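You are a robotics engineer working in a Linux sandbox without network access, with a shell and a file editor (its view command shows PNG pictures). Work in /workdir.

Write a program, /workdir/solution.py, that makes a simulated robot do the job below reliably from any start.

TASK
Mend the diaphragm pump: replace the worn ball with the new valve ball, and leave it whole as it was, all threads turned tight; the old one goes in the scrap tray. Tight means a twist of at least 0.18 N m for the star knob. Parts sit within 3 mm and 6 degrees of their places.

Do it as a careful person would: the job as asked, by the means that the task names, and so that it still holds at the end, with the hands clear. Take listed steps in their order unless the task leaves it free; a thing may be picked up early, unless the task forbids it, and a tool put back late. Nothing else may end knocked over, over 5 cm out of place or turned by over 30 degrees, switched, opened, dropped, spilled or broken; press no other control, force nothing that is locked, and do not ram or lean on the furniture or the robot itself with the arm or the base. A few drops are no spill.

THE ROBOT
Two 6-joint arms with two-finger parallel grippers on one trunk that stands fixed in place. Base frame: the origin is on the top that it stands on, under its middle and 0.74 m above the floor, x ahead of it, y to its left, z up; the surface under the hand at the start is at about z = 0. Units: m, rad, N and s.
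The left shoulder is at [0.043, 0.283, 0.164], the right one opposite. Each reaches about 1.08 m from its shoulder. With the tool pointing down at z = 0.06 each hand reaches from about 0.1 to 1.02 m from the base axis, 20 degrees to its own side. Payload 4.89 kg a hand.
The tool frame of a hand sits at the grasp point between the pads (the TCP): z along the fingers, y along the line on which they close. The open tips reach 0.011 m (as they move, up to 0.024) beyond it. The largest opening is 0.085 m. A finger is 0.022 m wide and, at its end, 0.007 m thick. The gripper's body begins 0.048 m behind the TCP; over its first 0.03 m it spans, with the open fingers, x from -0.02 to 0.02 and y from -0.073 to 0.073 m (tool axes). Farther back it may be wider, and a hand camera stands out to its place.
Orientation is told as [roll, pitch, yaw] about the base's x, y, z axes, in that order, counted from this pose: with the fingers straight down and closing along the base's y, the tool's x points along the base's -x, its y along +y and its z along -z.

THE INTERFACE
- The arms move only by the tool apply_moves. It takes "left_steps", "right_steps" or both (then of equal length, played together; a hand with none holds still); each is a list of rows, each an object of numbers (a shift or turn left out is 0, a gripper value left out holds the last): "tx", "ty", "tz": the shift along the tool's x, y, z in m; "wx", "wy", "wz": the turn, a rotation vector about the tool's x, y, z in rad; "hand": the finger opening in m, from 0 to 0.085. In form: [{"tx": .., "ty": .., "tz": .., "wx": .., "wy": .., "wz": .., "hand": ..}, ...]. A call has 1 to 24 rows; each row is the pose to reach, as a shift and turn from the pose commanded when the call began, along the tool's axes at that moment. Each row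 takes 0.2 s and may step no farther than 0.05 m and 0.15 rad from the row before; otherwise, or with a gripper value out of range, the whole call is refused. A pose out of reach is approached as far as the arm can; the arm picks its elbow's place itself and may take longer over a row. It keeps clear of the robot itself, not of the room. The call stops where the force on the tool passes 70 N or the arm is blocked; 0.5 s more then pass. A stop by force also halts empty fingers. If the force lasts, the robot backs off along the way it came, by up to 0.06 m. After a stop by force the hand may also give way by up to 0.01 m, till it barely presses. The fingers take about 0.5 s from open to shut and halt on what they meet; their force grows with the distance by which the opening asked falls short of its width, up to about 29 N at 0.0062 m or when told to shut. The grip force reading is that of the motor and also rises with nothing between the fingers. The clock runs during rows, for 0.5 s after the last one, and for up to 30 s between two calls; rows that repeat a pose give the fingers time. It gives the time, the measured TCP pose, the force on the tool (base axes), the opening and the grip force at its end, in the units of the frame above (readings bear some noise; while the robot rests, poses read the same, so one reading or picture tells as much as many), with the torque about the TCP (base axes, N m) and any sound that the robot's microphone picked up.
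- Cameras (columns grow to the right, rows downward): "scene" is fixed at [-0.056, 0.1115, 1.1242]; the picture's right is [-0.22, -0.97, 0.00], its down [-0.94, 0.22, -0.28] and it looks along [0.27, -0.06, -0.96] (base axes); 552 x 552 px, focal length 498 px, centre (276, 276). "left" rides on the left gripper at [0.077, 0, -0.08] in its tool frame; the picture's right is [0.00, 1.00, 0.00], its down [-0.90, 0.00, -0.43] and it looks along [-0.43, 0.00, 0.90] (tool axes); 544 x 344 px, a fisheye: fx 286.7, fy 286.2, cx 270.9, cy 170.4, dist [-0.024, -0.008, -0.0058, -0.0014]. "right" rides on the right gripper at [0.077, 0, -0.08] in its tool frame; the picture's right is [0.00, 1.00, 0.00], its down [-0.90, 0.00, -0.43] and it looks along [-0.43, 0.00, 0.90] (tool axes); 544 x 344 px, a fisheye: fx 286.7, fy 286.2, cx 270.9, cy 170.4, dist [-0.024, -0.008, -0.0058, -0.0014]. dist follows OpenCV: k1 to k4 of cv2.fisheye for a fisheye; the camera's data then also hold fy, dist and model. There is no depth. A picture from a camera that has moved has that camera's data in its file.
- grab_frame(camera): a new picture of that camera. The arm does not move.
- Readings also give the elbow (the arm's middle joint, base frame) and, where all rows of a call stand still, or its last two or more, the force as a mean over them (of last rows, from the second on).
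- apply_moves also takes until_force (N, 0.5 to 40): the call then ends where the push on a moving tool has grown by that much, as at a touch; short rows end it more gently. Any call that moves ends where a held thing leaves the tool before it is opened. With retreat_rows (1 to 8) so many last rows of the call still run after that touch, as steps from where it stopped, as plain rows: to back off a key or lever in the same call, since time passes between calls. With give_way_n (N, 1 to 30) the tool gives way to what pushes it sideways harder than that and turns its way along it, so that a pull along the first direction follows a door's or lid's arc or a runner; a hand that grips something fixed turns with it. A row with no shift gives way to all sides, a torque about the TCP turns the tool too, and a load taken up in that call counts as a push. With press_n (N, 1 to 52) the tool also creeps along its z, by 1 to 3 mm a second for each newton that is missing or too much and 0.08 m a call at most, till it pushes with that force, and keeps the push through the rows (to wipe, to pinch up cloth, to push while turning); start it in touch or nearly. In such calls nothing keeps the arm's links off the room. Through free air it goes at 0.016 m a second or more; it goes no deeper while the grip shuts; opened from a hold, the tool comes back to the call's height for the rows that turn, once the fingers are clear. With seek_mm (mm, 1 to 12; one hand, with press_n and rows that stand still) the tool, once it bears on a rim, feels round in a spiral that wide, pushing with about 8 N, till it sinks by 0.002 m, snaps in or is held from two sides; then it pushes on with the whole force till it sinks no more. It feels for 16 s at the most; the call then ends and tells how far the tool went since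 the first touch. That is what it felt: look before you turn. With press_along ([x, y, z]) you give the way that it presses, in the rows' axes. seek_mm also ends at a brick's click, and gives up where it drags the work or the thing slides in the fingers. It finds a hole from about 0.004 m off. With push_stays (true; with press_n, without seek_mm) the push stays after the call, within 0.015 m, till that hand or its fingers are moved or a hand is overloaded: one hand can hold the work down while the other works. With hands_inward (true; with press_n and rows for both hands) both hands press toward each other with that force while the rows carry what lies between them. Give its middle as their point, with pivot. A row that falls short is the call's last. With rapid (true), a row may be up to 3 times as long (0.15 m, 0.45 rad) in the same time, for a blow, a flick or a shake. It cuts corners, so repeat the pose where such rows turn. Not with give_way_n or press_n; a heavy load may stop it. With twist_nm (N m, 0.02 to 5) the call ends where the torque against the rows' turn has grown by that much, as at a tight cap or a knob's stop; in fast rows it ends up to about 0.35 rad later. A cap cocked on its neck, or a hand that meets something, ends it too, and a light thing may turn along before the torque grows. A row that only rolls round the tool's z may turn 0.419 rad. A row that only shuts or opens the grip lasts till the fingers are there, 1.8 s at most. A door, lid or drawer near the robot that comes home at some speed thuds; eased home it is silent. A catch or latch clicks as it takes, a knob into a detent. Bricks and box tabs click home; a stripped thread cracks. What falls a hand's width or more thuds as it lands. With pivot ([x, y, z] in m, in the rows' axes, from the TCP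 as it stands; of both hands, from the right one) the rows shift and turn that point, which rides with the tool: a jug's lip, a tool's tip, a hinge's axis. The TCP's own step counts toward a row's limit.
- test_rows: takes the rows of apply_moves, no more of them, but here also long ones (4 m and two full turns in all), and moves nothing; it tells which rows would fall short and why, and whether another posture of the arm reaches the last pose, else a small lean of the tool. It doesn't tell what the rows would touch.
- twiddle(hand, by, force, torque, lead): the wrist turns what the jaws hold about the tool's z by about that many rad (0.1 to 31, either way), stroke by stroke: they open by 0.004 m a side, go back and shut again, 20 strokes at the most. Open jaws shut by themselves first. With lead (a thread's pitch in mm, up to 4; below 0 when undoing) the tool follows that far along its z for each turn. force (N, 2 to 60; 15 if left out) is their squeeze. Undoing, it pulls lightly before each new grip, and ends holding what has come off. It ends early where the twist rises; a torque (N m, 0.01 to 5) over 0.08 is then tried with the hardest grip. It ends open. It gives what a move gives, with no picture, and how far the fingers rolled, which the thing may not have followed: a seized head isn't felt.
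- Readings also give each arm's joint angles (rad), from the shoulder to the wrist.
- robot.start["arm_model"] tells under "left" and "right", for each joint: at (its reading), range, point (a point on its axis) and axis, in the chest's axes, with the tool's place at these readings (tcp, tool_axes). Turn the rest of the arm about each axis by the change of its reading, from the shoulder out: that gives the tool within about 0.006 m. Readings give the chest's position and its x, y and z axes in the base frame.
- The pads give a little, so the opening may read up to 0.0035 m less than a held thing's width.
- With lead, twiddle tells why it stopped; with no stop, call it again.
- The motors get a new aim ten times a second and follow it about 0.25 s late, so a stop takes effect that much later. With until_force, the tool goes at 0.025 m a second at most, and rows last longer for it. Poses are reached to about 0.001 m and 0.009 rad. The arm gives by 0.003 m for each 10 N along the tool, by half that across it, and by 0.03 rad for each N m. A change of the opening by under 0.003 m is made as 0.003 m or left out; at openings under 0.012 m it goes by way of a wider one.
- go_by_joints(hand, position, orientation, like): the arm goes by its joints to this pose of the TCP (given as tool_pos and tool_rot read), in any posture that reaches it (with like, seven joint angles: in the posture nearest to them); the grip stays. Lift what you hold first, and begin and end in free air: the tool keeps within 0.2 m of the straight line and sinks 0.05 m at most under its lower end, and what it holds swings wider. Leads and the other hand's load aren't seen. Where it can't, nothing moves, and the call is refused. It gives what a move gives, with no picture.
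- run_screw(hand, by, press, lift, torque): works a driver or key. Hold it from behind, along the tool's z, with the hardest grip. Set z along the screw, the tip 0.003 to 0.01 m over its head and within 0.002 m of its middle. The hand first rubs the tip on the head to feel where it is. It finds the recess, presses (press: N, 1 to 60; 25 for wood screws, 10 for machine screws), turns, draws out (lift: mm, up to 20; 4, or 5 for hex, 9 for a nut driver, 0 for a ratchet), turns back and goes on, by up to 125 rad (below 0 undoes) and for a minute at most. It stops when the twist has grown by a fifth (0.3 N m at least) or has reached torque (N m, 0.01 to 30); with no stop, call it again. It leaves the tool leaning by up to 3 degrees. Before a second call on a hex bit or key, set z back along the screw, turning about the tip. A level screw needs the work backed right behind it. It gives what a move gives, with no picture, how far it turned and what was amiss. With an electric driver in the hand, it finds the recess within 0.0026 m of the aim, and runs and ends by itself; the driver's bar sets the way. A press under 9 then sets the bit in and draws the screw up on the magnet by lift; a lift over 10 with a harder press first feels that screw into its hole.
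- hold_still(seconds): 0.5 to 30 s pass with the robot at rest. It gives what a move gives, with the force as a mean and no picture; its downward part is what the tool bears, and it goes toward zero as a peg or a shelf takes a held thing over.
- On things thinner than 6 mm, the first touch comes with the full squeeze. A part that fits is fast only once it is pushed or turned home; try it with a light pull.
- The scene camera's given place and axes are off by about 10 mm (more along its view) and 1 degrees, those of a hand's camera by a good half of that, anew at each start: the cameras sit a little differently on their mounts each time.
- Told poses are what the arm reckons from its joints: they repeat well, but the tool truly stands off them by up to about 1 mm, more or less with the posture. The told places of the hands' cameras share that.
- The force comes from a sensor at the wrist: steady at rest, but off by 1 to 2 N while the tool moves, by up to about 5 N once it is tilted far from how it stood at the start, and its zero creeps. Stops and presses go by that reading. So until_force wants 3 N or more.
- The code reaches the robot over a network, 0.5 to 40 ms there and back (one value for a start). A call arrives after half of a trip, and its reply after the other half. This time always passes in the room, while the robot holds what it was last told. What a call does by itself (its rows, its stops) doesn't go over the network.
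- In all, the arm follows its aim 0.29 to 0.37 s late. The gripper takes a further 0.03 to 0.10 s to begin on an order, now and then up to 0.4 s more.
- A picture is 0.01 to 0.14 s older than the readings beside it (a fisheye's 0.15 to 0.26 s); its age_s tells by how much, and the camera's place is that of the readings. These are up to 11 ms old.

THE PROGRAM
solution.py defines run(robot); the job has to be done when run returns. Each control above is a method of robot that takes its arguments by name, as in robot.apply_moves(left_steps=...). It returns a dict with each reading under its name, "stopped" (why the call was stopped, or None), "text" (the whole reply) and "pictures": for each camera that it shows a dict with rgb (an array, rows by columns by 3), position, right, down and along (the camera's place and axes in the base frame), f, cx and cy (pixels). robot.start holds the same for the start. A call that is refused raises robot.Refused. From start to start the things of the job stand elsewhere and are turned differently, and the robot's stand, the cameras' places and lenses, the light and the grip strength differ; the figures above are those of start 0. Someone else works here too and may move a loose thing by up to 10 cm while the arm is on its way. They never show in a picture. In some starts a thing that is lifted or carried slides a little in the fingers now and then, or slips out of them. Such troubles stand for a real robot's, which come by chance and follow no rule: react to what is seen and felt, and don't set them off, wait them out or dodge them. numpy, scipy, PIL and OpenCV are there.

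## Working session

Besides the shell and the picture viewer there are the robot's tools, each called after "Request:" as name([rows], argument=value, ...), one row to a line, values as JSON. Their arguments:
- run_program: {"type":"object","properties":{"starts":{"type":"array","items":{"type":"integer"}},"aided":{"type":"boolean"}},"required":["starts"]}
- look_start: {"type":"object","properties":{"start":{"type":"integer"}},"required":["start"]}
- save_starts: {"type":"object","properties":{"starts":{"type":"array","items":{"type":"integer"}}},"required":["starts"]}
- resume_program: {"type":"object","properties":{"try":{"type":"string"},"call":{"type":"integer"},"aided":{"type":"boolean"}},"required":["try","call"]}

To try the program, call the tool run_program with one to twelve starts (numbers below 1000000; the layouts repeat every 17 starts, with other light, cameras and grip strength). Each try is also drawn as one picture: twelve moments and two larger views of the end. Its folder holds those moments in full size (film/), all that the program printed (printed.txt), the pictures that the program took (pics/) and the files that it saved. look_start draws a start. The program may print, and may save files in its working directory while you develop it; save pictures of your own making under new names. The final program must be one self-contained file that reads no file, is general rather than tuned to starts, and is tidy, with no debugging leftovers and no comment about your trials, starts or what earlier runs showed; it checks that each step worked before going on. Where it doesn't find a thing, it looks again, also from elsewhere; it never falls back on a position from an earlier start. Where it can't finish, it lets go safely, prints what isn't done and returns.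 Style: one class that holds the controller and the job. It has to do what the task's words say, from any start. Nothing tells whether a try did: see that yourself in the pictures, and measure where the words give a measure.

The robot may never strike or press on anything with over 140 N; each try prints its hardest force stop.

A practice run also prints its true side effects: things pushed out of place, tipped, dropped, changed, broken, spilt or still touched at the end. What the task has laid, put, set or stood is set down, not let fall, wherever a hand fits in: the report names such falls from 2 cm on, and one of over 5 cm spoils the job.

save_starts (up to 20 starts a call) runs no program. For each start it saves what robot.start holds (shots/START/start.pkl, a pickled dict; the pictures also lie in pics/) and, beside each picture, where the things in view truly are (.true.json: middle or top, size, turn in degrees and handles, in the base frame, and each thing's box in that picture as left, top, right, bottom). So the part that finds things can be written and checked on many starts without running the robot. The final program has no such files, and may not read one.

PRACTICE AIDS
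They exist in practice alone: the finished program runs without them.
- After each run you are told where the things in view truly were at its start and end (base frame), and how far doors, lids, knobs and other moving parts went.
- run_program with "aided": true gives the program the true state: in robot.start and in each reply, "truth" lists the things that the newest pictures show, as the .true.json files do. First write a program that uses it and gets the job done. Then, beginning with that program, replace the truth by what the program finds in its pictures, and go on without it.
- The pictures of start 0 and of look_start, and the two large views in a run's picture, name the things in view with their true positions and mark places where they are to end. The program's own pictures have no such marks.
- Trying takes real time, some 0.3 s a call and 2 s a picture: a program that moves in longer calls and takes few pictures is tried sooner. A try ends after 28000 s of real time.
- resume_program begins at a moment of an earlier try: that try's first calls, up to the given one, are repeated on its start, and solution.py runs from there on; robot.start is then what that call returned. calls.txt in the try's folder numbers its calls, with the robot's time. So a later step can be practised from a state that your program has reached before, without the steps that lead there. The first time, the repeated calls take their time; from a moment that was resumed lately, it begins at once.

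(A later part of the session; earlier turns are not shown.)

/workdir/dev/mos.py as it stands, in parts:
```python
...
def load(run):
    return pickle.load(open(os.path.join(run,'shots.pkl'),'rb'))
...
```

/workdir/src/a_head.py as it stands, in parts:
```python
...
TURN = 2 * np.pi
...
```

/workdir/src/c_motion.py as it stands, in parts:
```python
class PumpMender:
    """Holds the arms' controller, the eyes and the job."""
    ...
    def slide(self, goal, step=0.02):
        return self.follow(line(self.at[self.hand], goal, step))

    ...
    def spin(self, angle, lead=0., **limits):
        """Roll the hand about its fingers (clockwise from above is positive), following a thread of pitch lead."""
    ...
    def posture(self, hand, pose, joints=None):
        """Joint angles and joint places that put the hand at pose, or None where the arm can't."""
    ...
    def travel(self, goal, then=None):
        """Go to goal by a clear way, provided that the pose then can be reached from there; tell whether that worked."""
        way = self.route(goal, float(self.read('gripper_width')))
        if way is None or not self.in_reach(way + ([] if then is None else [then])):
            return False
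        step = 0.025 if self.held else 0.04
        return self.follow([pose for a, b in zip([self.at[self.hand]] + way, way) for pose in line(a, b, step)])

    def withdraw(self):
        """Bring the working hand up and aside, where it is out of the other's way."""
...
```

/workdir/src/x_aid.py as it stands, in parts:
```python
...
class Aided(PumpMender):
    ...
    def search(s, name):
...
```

```bash
cd /workdir && cut -c1-200 runs/012_start1/log.txt | grep -v hold_still | sed -n '1,400p' | awk 'NR<70 || /PUT|SEEN|HELD|REACH/' | head -90; tail -8 runs/012_start1/log.txt | cut -c1-250; echo; tail -25 runs/012_start3/log.txt | cut -c1-280
```

```text
   2.9     apply_moves 11 {} right [0.4206, -0.4203, 0.42, 0.002, 0.002] w 0.0853 F [0.3, 0.2, 0.2] T [-0.03, 0.04, 0.0]  
   5.8     apply_moves 11 {} left [0.1703, 0.1796, 0.4197, 0.002, 0.002] w 0.0853 F [-0.2, -0.2, -0.1] T [0.01, -0.05, 0.01]  
  10.8     apply_moves 16 {} left [0.2205, 0.2398, 0.4197, -1.569, -0.005] w 0.0853 F [-0.6, 0.3, -0.2] T [-0.05, -0.09, 0.0]  
  15.7     apply_moves 16 {} left [0.24, 0.1192, 0.4202, -3.1412, -0.0] w 0.0853 F [-0.4, 0.8, 0.0] T [-0.12, -0.06, 0.0]  
  22.3     apply_moves 24 {} left [0.3939, 0.3762, 0.4198, -0.464, -0.003] w 0.0853 F [0.0, 0.2, 0.4] T [-0.03, -0.02, 0.0]  
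  24.0     apply_moves 5 {} left [0.4201, 0.4203, 0.4199, 0.002, -0.002] w 0.0853 F [-0.1, -0.1, 0.2] T [0.0, -0.03, 0.0]  
  26.9     apply_moves 11 {} right [0.1698, -0.1808, 0.4193, 0.0, -0.0] w 0.0853 F [0.5, -0.2, 0.1] T [0.05, 0.08, 0.0]  
  31.9     apply_moves 16 {} right [0.22, -0.2396, 0.4198, 1.567, -0.003] w 0.0853 F [0.2, 0.2, -0.2] T [-0.03, 0.03, -0.01]  
  36.8     apply_moves 16 {} right [0.2397, -0.1202, 0.42, 3.1422, -0.002] w 0.0853 F [0.1, -0.3, 0.2] T [0.05, 0.02, 0.0]  
  40.8     apply_moves 11 {} right [0.1649, 0.0501, 0.2498, 3.14, -0.002] w 0.0853 F [0.3, 0.1, 0.1] T [-0.02, 0.03, 0.0]  
  45.7     apply_moves 16 {} right [0.1647, 0.0499, 0.29, 1.569, -0.002] w 0.0853 F [0.2, 0.0, 0.1] T [0.0, 0.04, 0.0]  
  50.7     apply_moves 16 {} right [0.165, 0.0505, 0.2501, -0.002, 0.002] w 0.0853 F [0.4, 0.0, 0.1] T [0.01, 0.07, 0.01]  
  55.6     apply_moves 16 {} right [0.1647, 0.0501, 0.2894, -1.568, -0.002] w 0.0853 F [0.1, 0.0, -0.1] T [0.02, 0.01, 0.0]  
  61.2     apply_moves 19 {} right [0.4208, -0.4201, 0.4192, 0.003, 0.003] w 0.0853 F [0.0, 0.1, -0.1] T [-0.01, 0.01, -0.01]  
  66.8     apply_moves 24 {} left [0.2019, 0.1048, 0.4196, -2.677, 0.004] w 0.0853 F [0.0, 0.8, 0.0] T [-0.11, 0.01, 0.0]  
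  69.2     apply_moves 9 {} left [0.1643, 0.0498, 0.2496, -3.1412, -0.0] w 0.0853 F [0.2, -0.2, 0.4] T [0.02, 0.03, 0.0]  
  74.2     apply_moves 16 {} left [0.1648, 0.0506, 0.2896, -1.574, -0.002] w 0.0853 F [-0.4, -0.1, -0.1] T [0.02, -0.07, 0.0]  
  79.2     apply_moves 16 {} left [0.165, 0.0504, 0.25, 0.0, 0.003] w 0.0853 F [0.3, 0.0, 0.5] T [0.0, 0.03, 0.01]  
  84.1     apply_moves 16 {} left [0.1651, 0.0503, 0.2895, 1.571, 0.002] w 0.0853 F [0.3, 0.1, 0.0] T [-0.02, 0.04, -0.02]  
  86.2     apply_moves 1 {} left [0.165, 0.0502, 0.2903, 1.571, 0.002] w 0.0473 F [0.0, -0.1, 0.1] T [0.0, 0.0, -0.01]  
  88.1     apply_moves 6 {} left [0.1644, 0.148, 0.2457, 1.571, 0.002] w 0.0473 F [0.0, 0.1, 0.6] T [-0.01, 0.0, 0.0]  
  91.4     apply_moves 13 {} left [0.1651, 0.1479, 0.2451, -3.4592, -0.004] w 0.0473 F [0.2, -0.2, 0.9] T [0.02, 0.02, -0.01]  
  92.7     apply_moves 3 {} left [0.1655, 0.1478, 0.2048, -3.4572, -0.004] w 0.0473 F [-0.1, 0.0, 0.5] T [0.0, -0.01, 0.01]  
  94.8     apply_moves 7 {'until_force': 4} left [0.1649, 0.1482, 0.1851, -3.4562, -0.003] w 0.0473 F [-0.4, 0.1, 0.4] T [-0.02, -0.05, 0.0]  
  96.5     apply_moves 1 {} left [0.1648, 0.1481, 0.1853, -3.4562, -0.003] w 0.0343 F [-0.7, 1.3, 1.2] T [-0.23, 0.06, 0.22]  
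  99.9     apply_moves 14 {} left [0.165, 0.1481, 0.1866, 2.197, -0.003] w 0.0343 F [-0.9, 0.7, 0.6] T [-0.09, -0.05, -0.03]  
 101.2     apply_moves 7 {'until_force': 5} left [0.165, 0.1481, 0.1866, 2.196, -0.004] w 0.0343 F [0.5, 0.0, -0.7] T [0.07, 0.07, 0.02] stopped in row 4 (left hand): the force on the tool changed by 
 102.1     apply_moves 1 {} left [0.165, 0.1481, 0.1866, 2.196, -0.004] w 0.0343 F [-1.0, 0.9, 1.4] T [-0.08, -0.09, -0.03]  
 103.1     apply_moves 1 {} left [0.165, 0.1481, 0.1863, 2.196, -0.004] w 0.0467 F [-0.2, 0.2, 0.4] T [-0.02, -0.03, 0.0]  
 106.6     apply_moves 14 {} left [0.1648, 0.1482, 0.1861, -3.4572, -0.002] w 0.0467 F [0.1, -0.1, 0.3] T [0.01, 0.02, -0.01]  
 108.3     apply_moves 1 {} left [0.1649, 0.1484, 0.1863, -3.4552, -0.002] w 0.0343 F [0.8, -0.9, -0.2] T [0.18, 0.04, -0.01]  
 111.8     apply_moves 14 {} left [0.165, 0.1482, 0.1875, 2.196, -0.002] w 0.0343 F [-0.8, -0.1, 0.1] T [0.01, -0.02, -0.04]  
 113.0     apply_moves 7 {'until_force': 5} left [0.165, 0.1482, 0.1875, 2.196, -0.002] w 0.0343 F [-0.4, 0.3, -1.2] T [-0.01, -0.02, 0.01] stopped in row 4 (left hand): the force on the tool changed 
 113.9     apply_moves 1 {} left [0.165, 0.1482, 0.1875, 2.196, -0.002] w 0.0343 F [0.0, -0.1, -0.4] T [0.02, -0.01, 0.0]  
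 114.9     apply_moves 1 {} left [0.165, 0.1482, 0.1875, 2.204, -0.001] w 0.0467 F [-0.3, -0.3, -0.4] T [0.03, -0.04, -0.01]  
 118.4     apply_moves 14 {} left [0.1647, 0.148, 0.1878, -3.4572, 0.002] w 0.0467 F [-0.3, 0.2, 0.7] T [-0.04, -0.06, -0.02]  
 120.1     apply_moves 1 {} left [0.1647, 0.1483, 0.1884, -3.4572, 0.002] w 0.0343 F [-0.1, 1.0, 1.3] T [-0.06, -0.07, -0.03]  
 123.5     apply_moves 14 {} left [0.1649, 0.1482, 0.1896, 2.203, -0.002] w 0.0343 F [-1.5, 0.5, 2.9] T [0.04, -0.01, -0.04]  
 125.0     apply_moves 7 {'until_force': 5} left [0.1649, 0.1482, 0.1896, 2.199, -0.002] w 0.0343 F [-0.5, 0.1, -0.6] T [0.06, -0.01, 0.01] stopped in row 5 (left hand): the force on the tool changed 
 125.9     apply_moves 1 {} left [0.1649, 0.1482, 0.1896, 2.199, -0.002] w 0.0343 F [-0.4, -0.3, 0.1] T [0.06, -0.04, 0.01]  
 126.9     apply_moves 1 {} left [0.1647, 0.1484, 0.1884, 2.199, -0.002] w 0.0473 F [-0.1, -0.2, 0.2] T [0.05, -0.01, -0.01]  
 130.4     apply_moves 14 {} left [0.1643, 0.1482, 0.1885, -3.4562, 0.002] w 0.0473 F [-0.1, 0.2, -0.3] T [-0.04, -0.02, -0.01]  
 131.7     apply_moves 1 {} left [0.1644, 0.1483, 0.1887, -3.4572, 0.002] w 0.0343 F [0.0, 0.5, -0.2] T [-0.05, -0.03, 0.0]  
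 135.1     apply_moves 14 {} left [0.1649, 0.1485, 0.1902, 2.199, -0.002] w 0.0343 F [-0.9, 0.1, -0.1] T [0.0, -0.06, -0.05]  
 136.4     apply_moves 7 {'until_force': 5} left [0.1649, 0.1485, 0.1902, 2.199, -0.002] w 0.0343 F [-0.9, -0.1, -0.7] T [0.07, -0.08, -0.01] stopped in row 4 (left hand): the force on the tool change
 137.3     apply_moves 1 {} left [0.1649, 0.1485, 0.1902, 2.199, -0.002] w 0.0343 F [-0.5, -0.2, -0.3] T [0.03, -0.08, -0.01]  
 138.3     apply_moves 1 {} left [0.1649, 0.1484, 0.1902, 2.199, -0.002] w 0.0467 F [-0.4, 0.0, -0.3] T [0.01, -0.07, -0.02]  
 141.8     apply_moves 14 {} left [0.1647, 0.1482, 0.19, -3.4562, 0.005] w 0.0467 F [0.1, 0.1, -0.3] T [-0.01, 0.02, 0.0]  
 143.5     apply_moves 1 {} left [0.1647, 0.1483, 0.1905, -3.4542, 0.005] w 0.0343 F [-0.4, 0.0, -0.2] T [0.01, -0.05, -0.02]  
 146.9     apply_moves 14 {} left [0.1646, 0.1482, 0.1917, 2.202, -0.0] w 0.0343 F [-0.1, -0.3, -0.8] T [0.03, 0.01, -0.03]  
 148.3     apply_moves 7 {'until_force': 5} left [0.1646, 0.1482, 0.1917, 2.201, -0.0] w 0.0343 F [-0.2, 0.2, -1.0] T [0.02, 0.02, 0.01] stopped in row 4 (left hand): the force on the tool changed by 
 149.2     apply_moves 1 {} left [0.1646, 0.1482, 0.1917, 2.201, -0.0] w 0.0343 F [0.3, -0.2, -0.3] T [0.05, 0.04, 0.01]  
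 150.2     apply_moves 1 {} left [0.1646, 0.1482, 0.1916, 2.201, -0.0] w 0.0467 F [0.1, -0.1, -0.2] T [0.02, 0.0, -0.01]  
 153.7     apply_moves 14 {} left [0.1647, 0.1477, 0.1915, -3.4562, -0.0] w 0.0473 F [-0.5, -0.3, 0.0] T [0.03, -0.06, -0.01]  
 154.7     apply_moves 1 {} left [0.1648, 0.148, 0.1916, -3.4542, 0.002] w 0.0343 F [0.0, 1.6, 0.6] T [0.03, -0.1, -0.02]  
 158.4     apply_moves 14 {} left [0.1652, 0.1482, 0.193, 2.201, 0.002] w 0.0343 F [-0.1, 0.3, -0.3] T [-0.03, 0.0, -0.04]  
 159.7     apply_moves 7 {'until_force': 5} left [0.1652, 0.1482, 0.193, 2.203, 0.002] w 0.0343 F [0.0, 0.4, -0.6] T [-0.03, 0.04, -0.01] stopped in row 4 (left hand): the force on the tool changed by
 160.6     apply_moves 1 {} left [0.1652, 0.1482, 0.193, 2.203, 0.002] w 0.0343 F [0.0, 0.2, 0.0] T [-0.03, 0.01, 0.0]  
 161.6     apply_moves 1 {} left [0.1651, 0.1482, 0.193, 2.203, 0.002] w 0.0467 F [-0.1, 0.1, -0.2] T [-0.01, -0.01, -0.01]  
 165.1     apply_moves 14 {} left [0.1649, 0.1479, 0.1927, -3.4572, -0.002] w 0.0467 F [-0.2, -0.1, -0.3] T [0.0, -0.03, 0.0]  
 166.1     apply_moves 1 {} left [0.1651, 0.1481, 0.1929, -3.4592, -0.0] w 0.0343 F [-0.3, -0.1, 0.1] T [0.0, -0.05, -0.01]  
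 169.6     apply_moves 14 {} left [0.165, 0.1483, 0.1944, 2.205, 0.004] w 0.0343 F [0.1, -0.1, -0.4] T [0.02, 0.02, 0.0]  
 171.7     apply_moves 7 {'until_force': 5} left [0.1648, 0.1481, 0.2002, 2.203, 0.004] w 0.0343 F [0.0, -0.1, -0.3] T [0.02, -0.01, -0.01]  
 172.9     apply_moves 3 {} left [0.1648, 0.1481, 0.2303, 2.203, 0.004] w 0.0343 F [-0.4, 0.1, -0.5] T [-0.02, -0.06, -0.02]  
 173.9 HELD first knob [-0.3  0.4 -0.1] {'name': 'star knob', 'centre': [0.166, 0.148, 0.212], 'size': [0.033, 0.035, 0.022], 'yaw': 18.0, 'tilt': 0, 'foot_top_z': [0.201, 0.223]}
 173.9 PUT first knob
 173.9 NOT IN REACH [[0.165, 0.148, 0.23, 2.199, 0.0], [0.22, 0.24, 0.23, 1.885, 0.0], [0.22, 0.24, 0.089, 1.885, 0.0], [0.22, 0.24, 0.029, 1.885, 0.0]]
 173.9 NOT IN REACH [[0.165, 0.148, 0.23, 2.199, 0.0], [0.22, 0.24, 0.23, -2.513, 0.0], [0.22, 0.24, 0.089, -2.513, 0.0], [0.22, 0.24, 0.029, -2.513, 0.0]]
 173.9 NOT IN REACH [[0.165, 0.148, 0.23, 2.199, 0.0], [0.22, 0.24, 0.23, -1.257, 0.0], [0.22, 0.24, 0.089, -1.257, 0.0], [0.22, 0.24, 0.029, -1.257, 0.0]]
 173.9 NOT IN REACH [[0.165, 0.148, 0.23, 2.199, 0.0], [0.22, 0.24, 0.23, -1.885, 0.0], [0.22, 0.24, 0.089, -1.885, 0.0], [0.22, 0.24, 0.029, -1.885, 0.0]]
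 173.9 NOT IN REACH [[0.165, 0.148, 0.23, 2.199, 0.0], [0.22, 0.24, 0.23, 0.0, 0.0], [0.22, 0.24, 0.089, 0.0, 0.0], [0.22, 0.24, 0.029, 0.0, 0.0]]
 173.9 NOT IN REACH [[0.165, 0.148, 0.23, 2.199, 0.0], [0.22, 0.24, 0.23, 2.513, 0.0], [0.22, 0.24, 0.089, 2.513, 0.0], [0.22, 0.24, 0.029, 2.513, 0.0]]
 173.9 NOT IN REACH [[0.165, 0.148, 0.23, 2.199, 0.0], [0.22, 0.24, 0.23, -3.142, 0.0], [0.22, 0.24, 0.089, -3.142, 0.0], [0.22, 0.24, 0.029, -3.142, 0.0]]
 173.9 NOT IN REACH [[0.165, 0.148, 0.23, 2.199, 0.0], [0.22, 0.24, 0.23, -0.628, 0.0], [0.22, 0.24, 0.089, -0.628, 0.0], [0.22, 0.24, 0.029, -0.628, 0.0]]
 173.9 NOT IN REACH [[0.165, 0.148, 0.23, 2.199, 0.0], [0.22, 0.24, 0.23, 0.628, 0.0], [0.22, 0.24, 0.089, 0.628, 0.0], [0.22, 0.24, 0.029, 0.628, 0.0]]
 173.9 NOT IN REACH [[0.165, 0.148, 0.23, 2.199, 0.0], [0.18, 0.22, 0.23, -2.513, 0.0], [0.18, 0.22, 0.089, -2.513, 0.0], [0.18, 0.22, 0.029, -2.513, 0.0]]
 173.9 NOT IN REACH [[0.165, 0.148, 0.23, 2.199, 0.0], [0.2, 0.22, 0.23, 1.885, 0.0], [0.2, 0.22, 0.089, 1.885, 0.0], [0.2, 0.22, 0.029, 1.885, 0.0]]
 173.9 NOT IN REACH [[0.165, 0.148, 0.23, 2.199, 0.0], [0.2, 0.22, 0.23, -2.513, 0.0], [0.2, 0.22, 0.089, -2.513, 0.0], [0.2, 0.22, 0.029, -2.513, 0.0]]
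 179.8 HELD first knob [ 0.4  0.2 -0.4] {'name': 'star knob', 'centre': [0.241, 0.24, 0.071], 'size': [0.033, 0.035, 0.022], 'yaw': 0.0, 'tilt': 0, 'foot_top_z': [0.06, 0.083]}
 187.2 SEEN first knob [-0.2 -0.  -0. ] {'name': 'star knob', 'centre': [0.241, 0.24, 0.011], 'size': [0.033, 0.035, 0.022], 'yaw': 0.0, 'tilt': 0, 'foot_top_z': [0.0, 0.022]}
 285.1 HELD second knob [-0.9  0.   0.9] {'name': 'star knob', 'centre': [0.165, -0.048, 0.213], 'size': [0.033, 0.035, 0.022], 'yaw': 53.0, 'tilt': 0, 'foot_top_z': [0.201, 0.224]}
 285.1 PUT second knob
 285.1 NOT IN REACH [[0.165, -0.048, 0.231, 1.571, 0.0], [0.04, -0.2, 0.231, 1.257, 0.0], [0.04, -0.2, 0.089, 1.257, 0.0], [0.04, -0.2, 0.029, 1.257, 0.0]]
 285.1 NOT IN REACH [[0.165, -0.048, 0.231, 1.571, 0.0], [0.04, -0.2, 0.231, 0.628, 0.0], [0.04, -0.2, 0.089, 0.628, 0.0], [0.04, -0.2, 0.029, 0.628, 0.0]]
 285.1 NOT IN REACH [[0.165, -0.048, 0.231, 1.571, 0.0], [0.04, -0.2, 0.231, 0.0, 0.0], [0.04, -0.2, 0.089, 0.0, 0.0], [0.04, -0.2, 0.029, 0.0, 0.0]]
 285.1 NOT IN REACH [[0.165, -0.048, 0.231, 1.571, 0.0], [0.04, -0.2, 0.231, -0.628, 0.0], [0.04, -0.2, 0.089, -0.628, 0.0], [0.04, -0.2, 0.029, -0.628, 0.0]]
 285.1 NOT IN REACH [[0.165, -0.048, 0.231, 1.571, 0.0], [0.04, -0.2, 0.231, -1.257, 0.0], [0.04, -0.2, 0.089, -1.257, 0.0], [0.04, -0.2, 0.029, -1.257, 0.0]]
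 285.1 NOT IN REACH [[0.165, -0.048, 0.231, 1.571, 0.0], [0.04, -0.2, 0.231, -1.885, 0.0], [0.04, -0.2, 0.089, -1.885, 0.0], [0.04, -0.2, 0.029, -1.885, 0.0]]
 285.1 NOT IN REACH [[0.165, -0.048, 0.231, 1.571, 0.0], [0.04, -0.2, 0.231, -2.513, 0.0], [0.04, -0.2, 0.089, -2.513, 0.0], [0.04, -0.2, 0.029, -2.513, 0.0]]
 285.1 NOT IN REACH [[0.165, -0.048, 0.231, 1.571, 0.0], [0.04, -0.2, 0.231, -3.142, 0.0], [0.04, -0.2, 0.089, -3.142, 0.0], [0.04, -0.2, 0.029, -3.142, 0.0]]
 299.7     hold_still 0 {'seconds': 0.5} left [0.0621, -0.1212, 0.0884, -0.003, -0.002] w 0.0467 F [-0.7, -0.2, -0.5] T [0.03, -0.09, -0.02]  
 299.7 SEEN second knob [ 1.1 -1.2 -0.5] {'name': 'star knob', 'centre': [0.062, -0.122, 0.011], 'size': [0.033, 0.035, 0.022], 'yaw': -42.0, 'tilt': 0, 'foot_top_z': [0.0, 0.022]}
 299.7 PUT manifold
 299.7 NOT IN REACH [[0.062, -0.12, 0.238, 0.0, 0.0], [0.165, 0.05, 0.238, 0.0, 0.0], [0.165, 0.05, 0.238, 0.0, 0.0], [0.165, 0.05, 0.178, 0.0, 0.0]]
 299.7 NOT IN REACH [[0.062, -0.12, 0.238, 0.0, 0.0], [0.165, 0.05, 0.238, -3.142, 0.0], [0.165, 0.05, 0.238, -3.142, 0.0], [0.165, 0.05, 0.178, -3.142, 0.0]]
 299.7 NOT IN REACH [[0.062, -0.12, 0.42, 0.0, 0.0], [0.42, 0.42, 0.42, 0.0, 0.0], [0.42, 0.42, 0.42, 0.0, 0.0]]
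 302.2     apply_moves 17 {} left [0.0613, -0.1206, 0.2243, -0.003, -0.002] w 0.0467 F [-0.5, 0.0, -0.5] T [0.0, -0.08, -0.01]  
 302.2 NOT IN REACH [[0.061, -0.121, 0.42, -0.003, -0.002], [0.42, 0.42, 0.42, 0.0, 0.0], [0.42, 0.42, 0.42, 0.0, 0.0]]

 161.9 NOT IN REACH [[0.134, -0.148, 0.22, 0.773, -0.016], [0.16, -0.26, 0.22, 0.628, 0.0], [0.16, -0.26, 0.089, 0.628, 0.0], [0.16, -0.26, 0.029, 0.628, 0.0]]
 161.9 NOT IN REACH [[0.134, -0.148, 0.22, 0.773, -0.016], [0.16, -0.26, 0.22, 1.257, 0.0], [0.16, -0.26, 0.089, 1.257, 0.0], [0.16, -0.26, 0.029, 1.257, 0.0]]
 161.9 NOT IN REACH [[0.134, -0.148, 0.22, 0.773, -0.016], [0.16, -0.26, 0.22, -0.0, 0.0], [0.16, -0.26, 0.089, -0.0, 0.0], [0.16, -0.26, 0.029, -0.0, 0.0]]
 161.9 NOT IN REACH [[0.134, -0.148, 0.22, 0.773, -0.016], [0.16, -0.26, 0.22, -0.628, 0.0], [0.16, -0.26, 0.089, -0.628, 0.0], [0.16, -0.26, 0.029, -0.628, 0.0]]
 161.9 NOT IN REACH [[0.134, -0.148, 0.22, 0.773, -0.016], [0.16, -0.26, 0.22, -2.513, 0.0], [0.16, -0.26, 0.089, -2.513, 0.0], [0.16, -0.26, 0.029, -2.513, 0.0]]
 161.9 NOT IN REACH [[0.134, -0.148, 0.22, 0.773, -0.016], [0.16, -0.26, 0.22, -3.142, 0.0], [0.16, -0.26, 0.089, -3.142, 0.0], [0.16, -0.26, 0.029, -3.142, 0.0]]
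 161.9 NOT IN REACH [[0.134, -0.148, 0.22, 0.773, -0.016], [0.16, -0.26, 0.22, -3.77, 0.0], [0.16, -0.26, 0.089, -3.77, 0.0], [0.16, -0.26, 0.029, -3.77, 0.0]]
 161.9 NOT IN REACH [[0.134, -0.148, 0.22, 0.773, -0.016], [0.16, -0.26, 0.22, -1.885, 0.0], [0.16, -0.26, 0.089, -1.885, 0.0], [0.16, -0.26, 0.029, -1.885, 0.0]]
 161.9 NOT IN REACH [[0.134, -0.148, 0.22, 0.773, -0.016], [0.18, -0.26, 0.22, 0.628, 0.0], [0.18, -0.26, 0.089, 0.628, 0.0], [0.18, -0.26, 0.029, 0.628, 0.0]]
 161.9 NOT IN REACH [[0.134, -0.148, 0.22, 0.773, -0.016], [0.18, -0.26, 0.22, 1.257, 0.0], [0.18, -0.26, 0.089, 1.257, 0.0], [0.18, -0.26, 0.029, 1.257, 0.0]]
 161.9 NOT IN REACH [[0.134, -0.148, 0.22, 0.773, -0.016], [0.18, -0.26, 0.22, -0.0, 0.0], [0.18, -0.26, 0.089, -0.0, 0.0], [0.18, -0.26, 0.029, -0.0, 0.0]]
 161.9 NOT IN REACH [[0.134, -0.148, 0.22, 0.773, -0.016], [0.18, -0.26, 0.22, -0.628, 0.0], [0.18, -0.26, 0.089, -0.628, 0.0], [0.18, -0.26, 0.029, -0.628, 0.0]]
 161.9 NOT IN REACH [[0.134, -0.148, 0.22, 0.773, -0.016], [0.18, -0.26, 0.22, -2.513, 0.0], [0.18, -0.26, 0.089, -2.513, 0.0], [0.18, -0.26, 0.029, -2.513, 0.0]]
 161.9 NOT IN REACH [[0.134, -0.148, 0.22, 0.773, -0.016], [0.18, -0.26, 0.22, -3.142, 0.0], [0.18, -0.26, 0.089, -3.142, 0.0], [0.18, -0.26, 0.029, -3.142, 0.0]]
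 161.9 NOT IN REACH [[0.134, -0.148, 0.22, 0.773, -0.016], [0.18, -0.26, 0.22, -3.77, 0.0], [0.18, -0.26, 0.089, -3.77, 0.0], [0.18, -0.26, 0.029, -3.77, 0.0]]
 161.9 NOT IN REACH [[0.134, -0.148, 0.22, 0.773, -0.016], [0.18, -0.26, 0.22, -1.885, 0.0], [0.18, -0.26, 0.089, -1.885, 0.0], [0.18, -0.26, 0.029, -1.885, 0.0]]
 161.9 NOT IN REACH [[0.134, -0.148, 0.22, 0.773, -0.016], [0.14, -0.24, 0.22, 1.257, 0.0], [0.14, -0.24, 0.089, 1.257, 0.0], [0.14, -0.24, 0.029, 1.257, 0.0]]
 161.9 NOT IN REACH [[0.134, -0.148, 0.22, 0.773, -0.016], [0.14, -0.24, 0.22, 0.628, 0.0], [0.14, -0.24, 0.089, 0.628, 0.0], [0.14, -0.24, 0.029, 0.628, 0.0]]
 161.9 NOT IN REACH [[0.134, -0.148, 0.22, 0.773, -0.016], [0.14, -0.24, 0.22, -0.628, 0.0], [0.14, -0.24, 0.089, -0.628, 0.0], [0.14, -0.24, 0.029, -0.628, 0.0]]
 161.9 NOT IN REACH [[0.134, -0.148, 0.22, 0.773, -0.016], [0.14, -0.24, 0.22, -0.0, 0.0], [0.14, -0.24, 0.089, -0.0, 0.0], [0.14, -0.24, 0.029, -0.0, 0.0]]
 161.9 NOT IN REACH [[0.134, -0.148, 0.22, 0.773, -0.016], [0.14, -0.24, 0.22, -2.513, 0.0], [0.14, -0.24, 0.089, -2.513, 0.0], [0.14, -0.24, 0.029, -2.513, 0.0]]
 161.9 NOT IN REACH [[0.134, -0.148, 0.22, 0.773, -0.016], [0.14, -0.24, 0.22, -3.77, 0.0], [0.14, -0.24, 0.089, -3.77, 0.0], [0.14, -0.24, 0.029, -3.77, 0.0]]
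 161.9 NOT IN REACH [[0.134, -0.148, 0.22, 0.773, -0.016], [0.14, -0.24, 0.22, -3.142, 0.0], [0.14, -0.24, 0.089, -3.142, 0.0], [0.14, -0.24, 0.029, -3.142, 0.0]]
 161.9 NOT IN REACH [[0.134, -0.148, 0.22, 0.773, -0.016], [0.12, -0.24, 0.22, 1.257, 0.0], [0.12, -0.24, 0.089, 1.257, 0.0], [0.12, -0.24, 0.029, 1.257, 0.0]]
 161.9 NOT IN REACH [[0.134, -0.148, 0.22, 0.773, -0.016], [0.12, -0.24, 0.22, 0.628, 0.0], [0.12, -0.24, 0.089, 0.628, 0.0], [0.12, -0.24, 0.029, 0.628, 0.0]]
```

```bash
cd /workdir && grep -v -e hold_still -e 'NOT IN' runs/012_start3/log.txt | tail -32 | cut -c1-330; grep -n -i 'short' runs/012_start1/calls.txt | head -5; head -30 runs/012_start1/calls.txt | cut -c1-200
```

```text
 121.8     apply_moves 1 {} left [0.1337, -0.1489, 0.1852, -3.7752, -0.0] w 0.0472 F [0.6, 0.0, 0.4] T [0.01, 0.1, 0.0]  
 122.9     apply_moves 14 {} left [0.1326, -0.1486, 0.1851, -4.2692, 0.005] w 0.0472 F [0.5, 0.2, 0.0] T [0.01, 0.06, 0.0]  
 124.8     apply_moves 1 {} left [0.1353, -0.1482, 0.1858, -4.2651, 0.005] w 0.0332 F [9.3, 6.9, 0.3] T [-0.1, 0.05, -0.05]  
 125.9     apply_moves 14 {} left [0.1352, -0.148, 0.1859, -3.8001, 0.005] w 0.0332 F [8.1, 6.4, 0.8] T [0.24, -0.21, -0.03]  
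 127.3     apply_moves 7 {'until_force': 5} left [0.1352, -0.1479, 0.1859, -3.7981, 0.007] w 0.0332 F [0.3, 0.3, 0.0] T [0.02, -0.01, -0.01] stopped in row 5 (left hand): the force on the tool changed by as much as was asked; the commanded pose now lies on the row's line 
 128.3     apply_moves 1 {} left [0.1353, -0.1479, 0.1859, -3.7991, 0.007] w 0.0332 F [0.1, 0.5, 0.0] T [-0.02, -0.01, -0.03]  
 129.4     apply_moves 1 {} left [0.1353, -0.1479, 0.1859, -3.7991, 0.007] w 0.0468 F [0.4, 0.0, 0.2] T [0.01, 0.05, 0.0]  
 130.5     apply_moves 14 {} left [0.134, -0.1477, 0.1858, -4.2732, -0.0] w 0.0468 F [0.3, -0.1, 0.6] T [0.05, 0.04, 0.0]  
 132.3     apply_moves 1 {} left [0.134, -0.1477, 0.1859, -4.2732, -0.0] w 0.0344 F [0.7, 0.1, 0.8] T [0.0, 0.12, 0.0]  
 133.5     apply_moves 14 {} left [0.1339, -0.148, 0.186, -3.7661, 0.005] w 0.0344 F [0.0, -0.8, 0.6] T [0.02, 0.07, -0.03]  
 135.0     apply_moves 7 {'until_force': 5} left [0.1339, -0.148, 0.186, -3.7661, 0.007] w 0.0344 F [0.3, 0.7, 0.1] T [-0.06, 0.08, 0.0] stopped in row 5 (left hand): the force on the tool changed by as much as was asked; the commanded pose now lies on the row's line 
 135.9     apply_moves 1 {} left [0.1339, -0.1479, 0.1859, -3.7681, 0.009] w 0.0344 F [0.3, 0.2, 0.1] T [0.1, 0.04, -0.04]  
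 137.0     apply_moves 1 {} left [0.1339, -0.1489, 0.1859, -3.7682, 0.012] w 0.0468 F [-0.1, 0.8, 0.3] T [-0.11, -0.02, 0.01]  
 138.2     apply_moves 14 {} left [0.1333, -0.1488, 0.186, -4.2702, 0.003] w 0.0468 F [0.4, 0.6, 0.3] T [-0.07, 0.06, -0.01]  
 140.1     apply_moves 1 {} left [0.1345, -0.1484, 0.1864, -4.2691, 0.008] w 0.0344 F [6.1, 3.0, 0.4] T [-0.06, -0.16, -0.03]  
 141.2     apply_moves 14 {} left [0.1346, -0.1483, 0.1865, -3.792, 0.014] w 0.0344 F [6.8, 3.3, 1.0] T [0.09, 0.03, -0.05]  
 142.7     apply_moves 6 {'until_force': 5} left [0.1347, -0.1482, 0.1864, -3.7911, 0.016] w 0.0344 F [4.1, 2.4, 1.0] T [0.16, -0.15, 0.0] stopped in row 5 (left hand): the force on the tool changed by as much as was asked; the commanded pose now lies on the row's line 
 143.6     apply_moves 1 {} left [0.1347, -0.1482, 0.1864, -3.7911, 0.016] w 0.0344 F [6.9, 2.1, 0.9] T [0.12, -0.15, -0.02]  
 145.1     apply_moves 1 {} left [0.1347, -0.1482, 0.1864, -3.7911, 0.016] w 0.0468 F [0.5, -0.1, 0.6] T [0.04, 0.06, 0.0]  
 146.3     apply_moves 14 {} left [0.1311, -0.1494, 0.1863, -4.2732, 0.012] w 0.0468 F [0.3, 0.8, 0.1] T [-0.09, 0.03, -0.01]  
 148.1     apply_moves 1 {} left [0.1353, -0.1482, 0.1876, -4.2671, 0.01] w 0.034 F [11.9, 6.6, 2.5] T [0.08, -0.07, -0.01]  
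 149.2     apply_moves 14 {} left [0.1352, -0.1479, 0.1877, -3.7961, 0.014] w 0.0336 F [12.1, 7.5, 2.7] T [0.14, -0.05, -0.05]  
 150.6     apply_moves 7 {'until_force': 5} left [0.1352, -0.1478, 0.1878, -3.7921, 0.021] w 0.0336 F [1.4, 0.7, 0.7] T [0.08, 0.03, 0.03] stopped in row 4 (left hand): the force on the tool changed by as much as was asked; the commanded pose now lies on the row's line 
 151.5     apply_moves 1 {} left [0.1352, -0.1478, 0.1878, -3.792, 0.021] w 0.0336 F [0.4, 0.1, 0.4] T [0.07, 0.0, 0.01]  
 152.7     apply_moves 1 {} left [0.1352, -0.1478, 0.1877, -3.792, 0.021] w 0.0472 F [0.5, 0.3, 0.0] T [-0.03, 0.07, 0.01]  
 153.8     apply_moves 14 {} left [0.134, -0.1485, 0.1875, -4.269, 0.016] w 0.0476 F [0.3, 0.1, 1.0] T [-0.01, 0.04, 0.0]  
 154.9     apply_moves 1 {} left [0.134, -0.1485, 0.1875, -4.2759, 0.017] w 0.0332 F [0.7, -0.1, 0.3] T [0.03, 0.12, -0.04]  
 158.2     apply_moves 14 {} left [0.1339, -0.1479, 0.1888, 0.7658, -0.017] w 0.0328 F [0.8, 3.3, 1.2] T [0.27, 0.13, -0.05]  
 160.0     apply_moves 7 {'until_force': 5} left [0.1339, -0.1479, 0.1888, 0.7728, -0.017] w 0.0328 F [0.7, 3.9, -1.7] T [0.12, -0.06, -0.02]  
 160.9     apply_moves 4 {} left [0.1338, -0.1478, 0.1888, 0.7728, -0.016] w 0.0328 F [0.8, 3.9, -2.2] T [0.12, -0.07, -0.04]  
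 161.9 HELD first knob [ 0.6 -0.2 -1.8] {'name': 'star knob', 'centre': [0.134, -0.148, 0.169], 'size': [0.033, 0.035, 0.022], 'yaw': -154.0, 'tilt': 0, 'foot_top_z': [0.158, 0.18]}
 161.9 PUT first knob
1 0.1 s test_rows
2 2.9 s apply_moves
3 3.0 s test_rows
4 5.8 s apply_moves
5 6.9 s hold_still
6 6.9 s grab_frame
7 6.9 s test_rows
8 10.8 s apply_moves
9 11.8 s hold_still
10 11.8 s grab_frame
11 11.9 s test_rows
12 15.7 s apply_moves
13 16.8 s hold_still
14 16.8 s grab_frame
15 16.9 s test_rows
16 22.3 s apply_moves
17 24.0 s apply_moves
18 24.0 s test_rows
19 26.9 s apply_moves
20 27.9 s hold_still
21 27.9 s grab_frame
22 28.0 s test_rows
23 31.9 s apply_moves
24 32.9 s hold_still
25 32.9 s grab_frame
26 32.9 s test_rows
27 36.8 s apply_moves
28 37.8 s hold_still
29 37.8 s grab_frame
30 37.9 s test_rows
```

View /workdir/runs/012_start1/film.png

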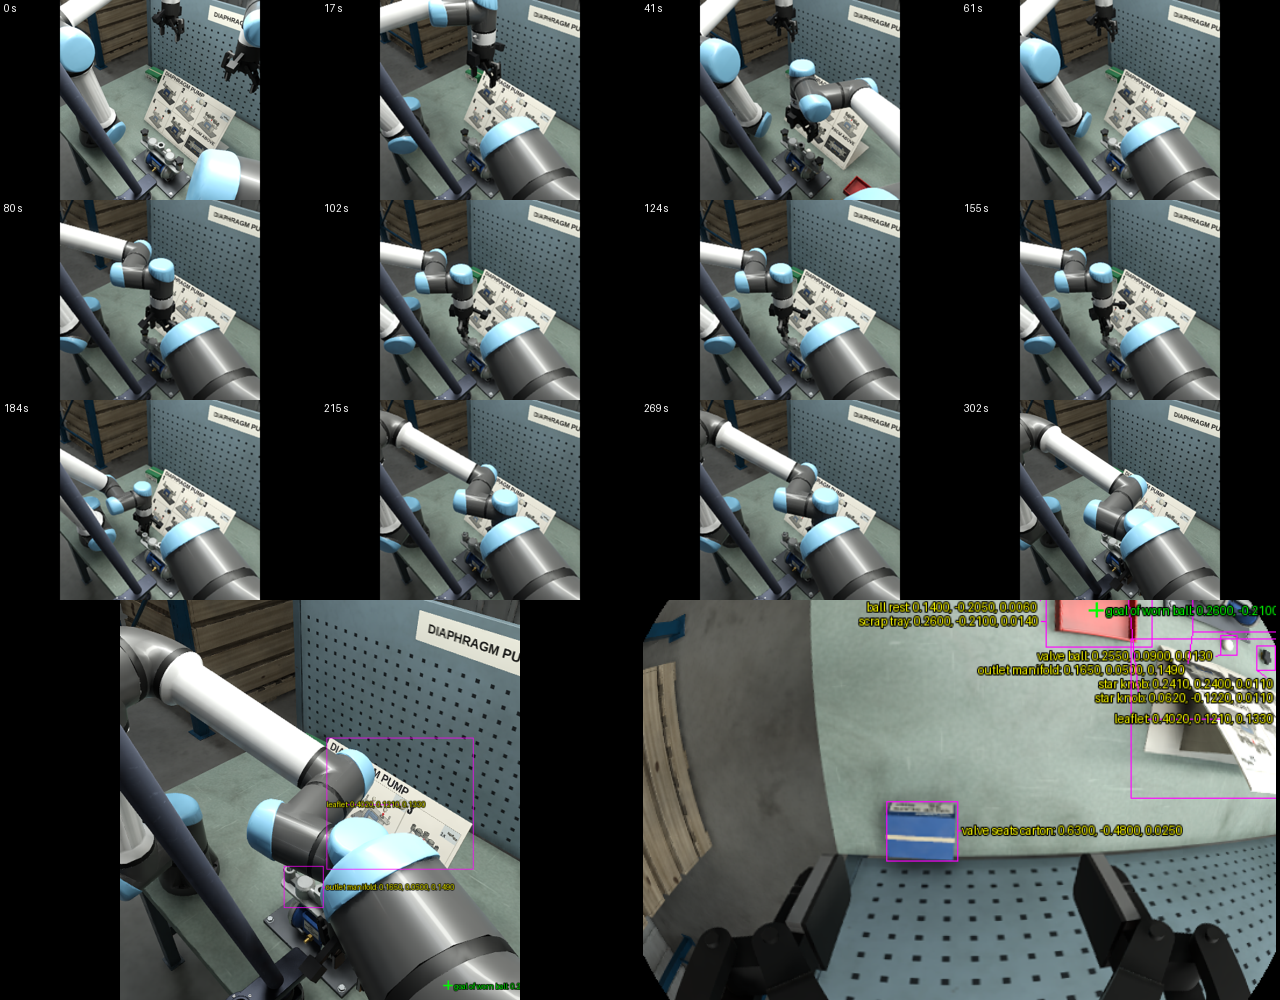

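```bash
cd /workdir && cat > dev/e10.py <<'E'

import pickle
def run(robot):
    m = PumpMender(robot); out = []
    for h in ('right', 'left'):
        m.hand = h; m.withdraw()
    keys = ('wx', 'wy', 'wz')
    for x in np.arange(-0.02, 0.41, 0.05):
        for y in np.arange(-0.32, 0.37, 0.04):
            for z in (0.029, 0.185):
                q1 = m.posture('left', np.array([x, y, z, 0, 0]))
                if q1 is None: q1 = m.posture('left', np.array([x, y, z, -1.0, 0]))
                if q1 is None: continue
                mid = -q1[0][0]
                for yaw in mid + np.array([-2.4, -0.8, 0.8, 2.4]):
                    way = [np.array([max(x, 0.2), min(y, 0.15), 0.36, mid, 0]), np.array([x, y, 0.3, yaw, 0]), np.array([x, y, z, yaw, 0])]
                    if abs(yaw) > 3.1: 
                        rows = m.rows(way)
                        for r in rows[1:]:
                            t = np.array([r[k] for k in keys]); r.update(zip(keys, map(float, t * (1 - TURN / np.linalg.norm(t)) if t[2] * yaw > 0 else t)))
                    else: rows = m.rows(way)
                    try: t = robot.test_rows(left_steps=rows)['text']
                    except robot.Refused as e: t = 'REFUSED ' + str(e)
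                    out.append((x, y, z, yaw, t))
    pickle.dump(out, open('reach.pkl', 'wb'))
    m.travel(np.array([0.135, -0.148, 0.25, -3.77, 0])); m.slide(np.array([0.135, -0.148, 0.21, -3.77, 0])); m.spin(-5.0); print(m.now['text'])
E
cat src/a_head.py src/c_motion.py dev/e10.py > solution.py
```

```text
(no output)
```

Request:
run_program(starts=[3], aided=true)

```text
start 3: the program ran to its end; ended at 52 s after 1169 calls; force stops 0; side effects: none; picture: runs/013_start3/film.png
truly, at the start (base frame, m): valve ball middle [0.277, -0.048, 0.013], turned 137.0 degrees; outlet manifold middle [0.135, -0.05, 0.149], turned 90.0 degrees; star knob middle [0.135, -0.147, 0.167], turned 90.0 degrees; star knob middle [0.135, 0.049, 0.167], turned 90.0 degrees; scrap tray top [0.04, 0.21, 0.004], turned 90.0 degrees
truly, at the end (base frame, m): valve ball middle [0.277, -0.048, 0.013], turned 137.0 degrees; outlet manifold middle [0.135, -0.05, 0.149], turned 90.0 degrees; star knob middle [0.135, -0.147, 0.167], turned 90.0 degrees; star knob middle [0.135, 0.049, 0.167], turned 90.0 degrees; scrap tray top [0.04, 0.21, 0.004], turned 90.0 degrees; leaflet middle [-0.218, 0.019, 0.133], turned 79.0 degrees; ball rest middle [0.16, 0.205, 0.006], turned 90.0 degrees; scrap tray middle [0.04, 0.21, 0.014], turned 90.0 degrees
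clock: 51.5
left_tool_pos: [0.1351, -0.1483, 0.2233]
left_tool_rot: [0.0, -0.005, 2.524]
left_force: [1.3, 0.5, -0.1]
left_ft_torque: [-0.06, 0.17, -0.02]
left_gripper_width: 0.0853
left_gripper_force: 0.0
left_joint angles: [1.203, 0.197, 0.0, 1.672, 1.866, 1.567, -2.559]
left_elbow: [0.083, 0.3401, 0.5808]
left hand out of reach, approached as far as the arm can: row 1 (row 1: the arm would meet the other arm; short by 0.0 m and 0.384 rad)
right_tool_pos: [0.4196, -0.4205, 0.4198]
right_tool_rot: [0.0, 0.0, 0.0]
right_force: [-0.6, 0.1, 0.0]
right_ft_torque: [-0.03, -0.08, 0.01]
right_gripper_width: 0.0853
right_gripper_force: 0.1
right_joint angles: [-0.384, -0.351, 0.0, 1.667, 1.316, 1.571, -0.384]
right_elbow: [-0.073, -0.3587, 0.563]
left joints allow a turn about the tool's z of: [0.349, 0.0]
chest position: [0.0003, 0.0001, 0.1639]
chest axes: [[1.0, 0.0, 0.0], [0.0, 1.0, 0.0], [0.0, 0.0, 1.0]]
```

```bash
cd /workdir && python3 - <<'E'
import pickle,re,collections,numpy as np
o=pickle.load(open('runs/013_start3/reach.pkl','rb'))
print(len(o))
c=collections.Counter(re.sub(r'[-\d.]+','#',t)[:170] for *_,t in o)
for k,v in c.most_common(10): print(v,k)
def code(t):
    if 'fall short' not in t: return '.' if 'REFUSED' not in t else 'R'
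    m=re.search(r'row 3 \((.*?)[;)]',t)
    if not m: return ','
    w=m.group(1)
    return 'o' if 'other arm' in w else 't' if ('trunk' in w or 'body' in w) else 's' if ('itself' in w or 'own' in w) else 'j' if 'joint' in w else '?'
for z in (0.029,0.185):
    print('z',z)
    ys=np.arange(0.36,-0.33,-0.04)
    print('      '+' '.join('%4.2f'%abs(y) for y in ys))
    for x in np.arange(0.38,-0.03,-0.05):
        print('%5.2f '%x+' '.join((''.join(code(t) for a,b,c_,d,t in o if abs(a-x)<1e-3 and abs(b-y)<1e-3 and c_==z) or '----') for y in ys))
E
```

```text
1160
780 every row is in reach
101 left hand would fall short: row #, # (row #: the arm would meet the other arm; short by # m and # rad; no clear posture reaches the last pose from here)
58 left hand would fall short: row # (row #: the arm would meet the robot's body; short by # m and # rad; no clear posture reaches the last pose from here; it does with the 
53 left hand would fall short: row #, # (row #: the arm would meet the other arm; short by # m and # rad; no clear posture reaches the last pose from here; it does with the 
31 left hand would fall short: row # (row #: the arm would meet the other arm; short by # m and # rad; no clear posture reaches the last pose from here)
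29 left hand would fall short: row #, # (row #: the arm would meet the other arm; short by # m and # rad; another posture of the arm reaches the last pose)
28 left hand would fall short: row # (row #: the arm would meet the other arm; short by # m and # rad; no clear posture reaches the last pose from here; it does with the too
26 left hand would fall short: row # (row #: the arm would meet the robot's body; short by # m and # rad; no clear posture reaches the last pose from here)
24 left hand would fall short: row #, # (row #: the arm would meet the robot's body; short by # m and # rad; no clear posture reaches the last pose from here)
12 left hand would fall short: row #, # (row #: the arm would meet the robot's body; short by # m and # rad; no clear posture reaches the last pose from here; it does with t
z 0.029
      0.36 0.32 0.28 0.24 0.20 0.16 0.12 0.08 0.04 0.00 0.04 0.08 0.12 0.16 0.20 0.24 0.28 0.32
 0.38 .... .... .... .... .... .... .... .... .... .... .... .... .... .... .... .... .... ,,,,
 0.33 .... .... .... .... .... .... .... .... .... .... .... .... .... .... .... .... .... ,,,,
 0.28 ---- tttt .... .... .... .... .... .... .... .... .... .... .... .... .... .... ..o. ,,,,
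 0.23 ---- ---- ---- .... .... .... .... .... .... .... .... .... .... .... ...o oooo oooo oooo
 0.18 ---- ---- ---- ---- .... .... .... .... .... .... .... .... .... o.oo oooo oooo oooo oooo
 0.13 ---- ---- ---- ---- tttt .... .... .... .... .... .... .... ...o ooo, ,o,, ,,,, ,,,, ,,,,
 0.08 ---- ---- ---- ---- ---- .... .... .... t.t. .t.t .ttt .... ...o ,,,, ,,,, ,,,, ,,,, ,,,,
 0.03 ---- ---- ---- ---- ---- .... .... t.tt tttt tttt tt,t tttt ,,,, ,,,, ,,,, ,,,, ,,,, ,,,,
-0.02 ---- ---- ---- ---- tttt .... .... ,t,, ,,,, ,,,, ,,,, tt,t ,,,, ,,,, ,,,, ,,,, ,,,, ,,,,
z 0.185
      0.36 0.32 0.28 0.24 0.20 0.16 0.12 0.08 0.04 0.00 0.04 0.08 0.12 0.16 0.20 0.24 0.28 0.32
 0.38 .... .... .... .... .... .... .... .... .... .... .... .... .... .... .... .... .... ,,,,
 0.33 .... .... .... .... .... .... .... .... .... .... .... .... .... .... .... .... .... ,,,,
 0.28 .... .... .... .... .... .... .... .... .... .... .... .... .... .... .... .... .... ,,,,
 0.23 tttt .... .... .... .... .... .... .... .... .... .... .... .... .... .... ...o .ooo .ooo
 0.18 ,,,, tttt .t.. .... .... .... .... .... .... .... .... .... .... o.o. o.oo oooo oooo oooo
 0.13 ---- ---- tttt .... .... .... .... .... .... .... .... .... .... o.o, ,o,, ,,,, ,,,, ,,,,
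 0.08 ---- ---- tttt tttt .... .... .... .... .... .... .... .... .... ,,,, ,,,, ,,,, ,,,, ,,,,
 0.03 ---- ---- tttt tttt .... .... .... .... t.t. .t.t .t,t ..t. ,,,, ,,,, ,,,, ,,,, ,,,, ,,,,
-0.02 ---- ---- tttt .... .... .... .... ,.,, ,,,, ,,,, ,,,, tt,t ,,,, ,,,, ,,,, ,,,, ,,,, ,,,,
```

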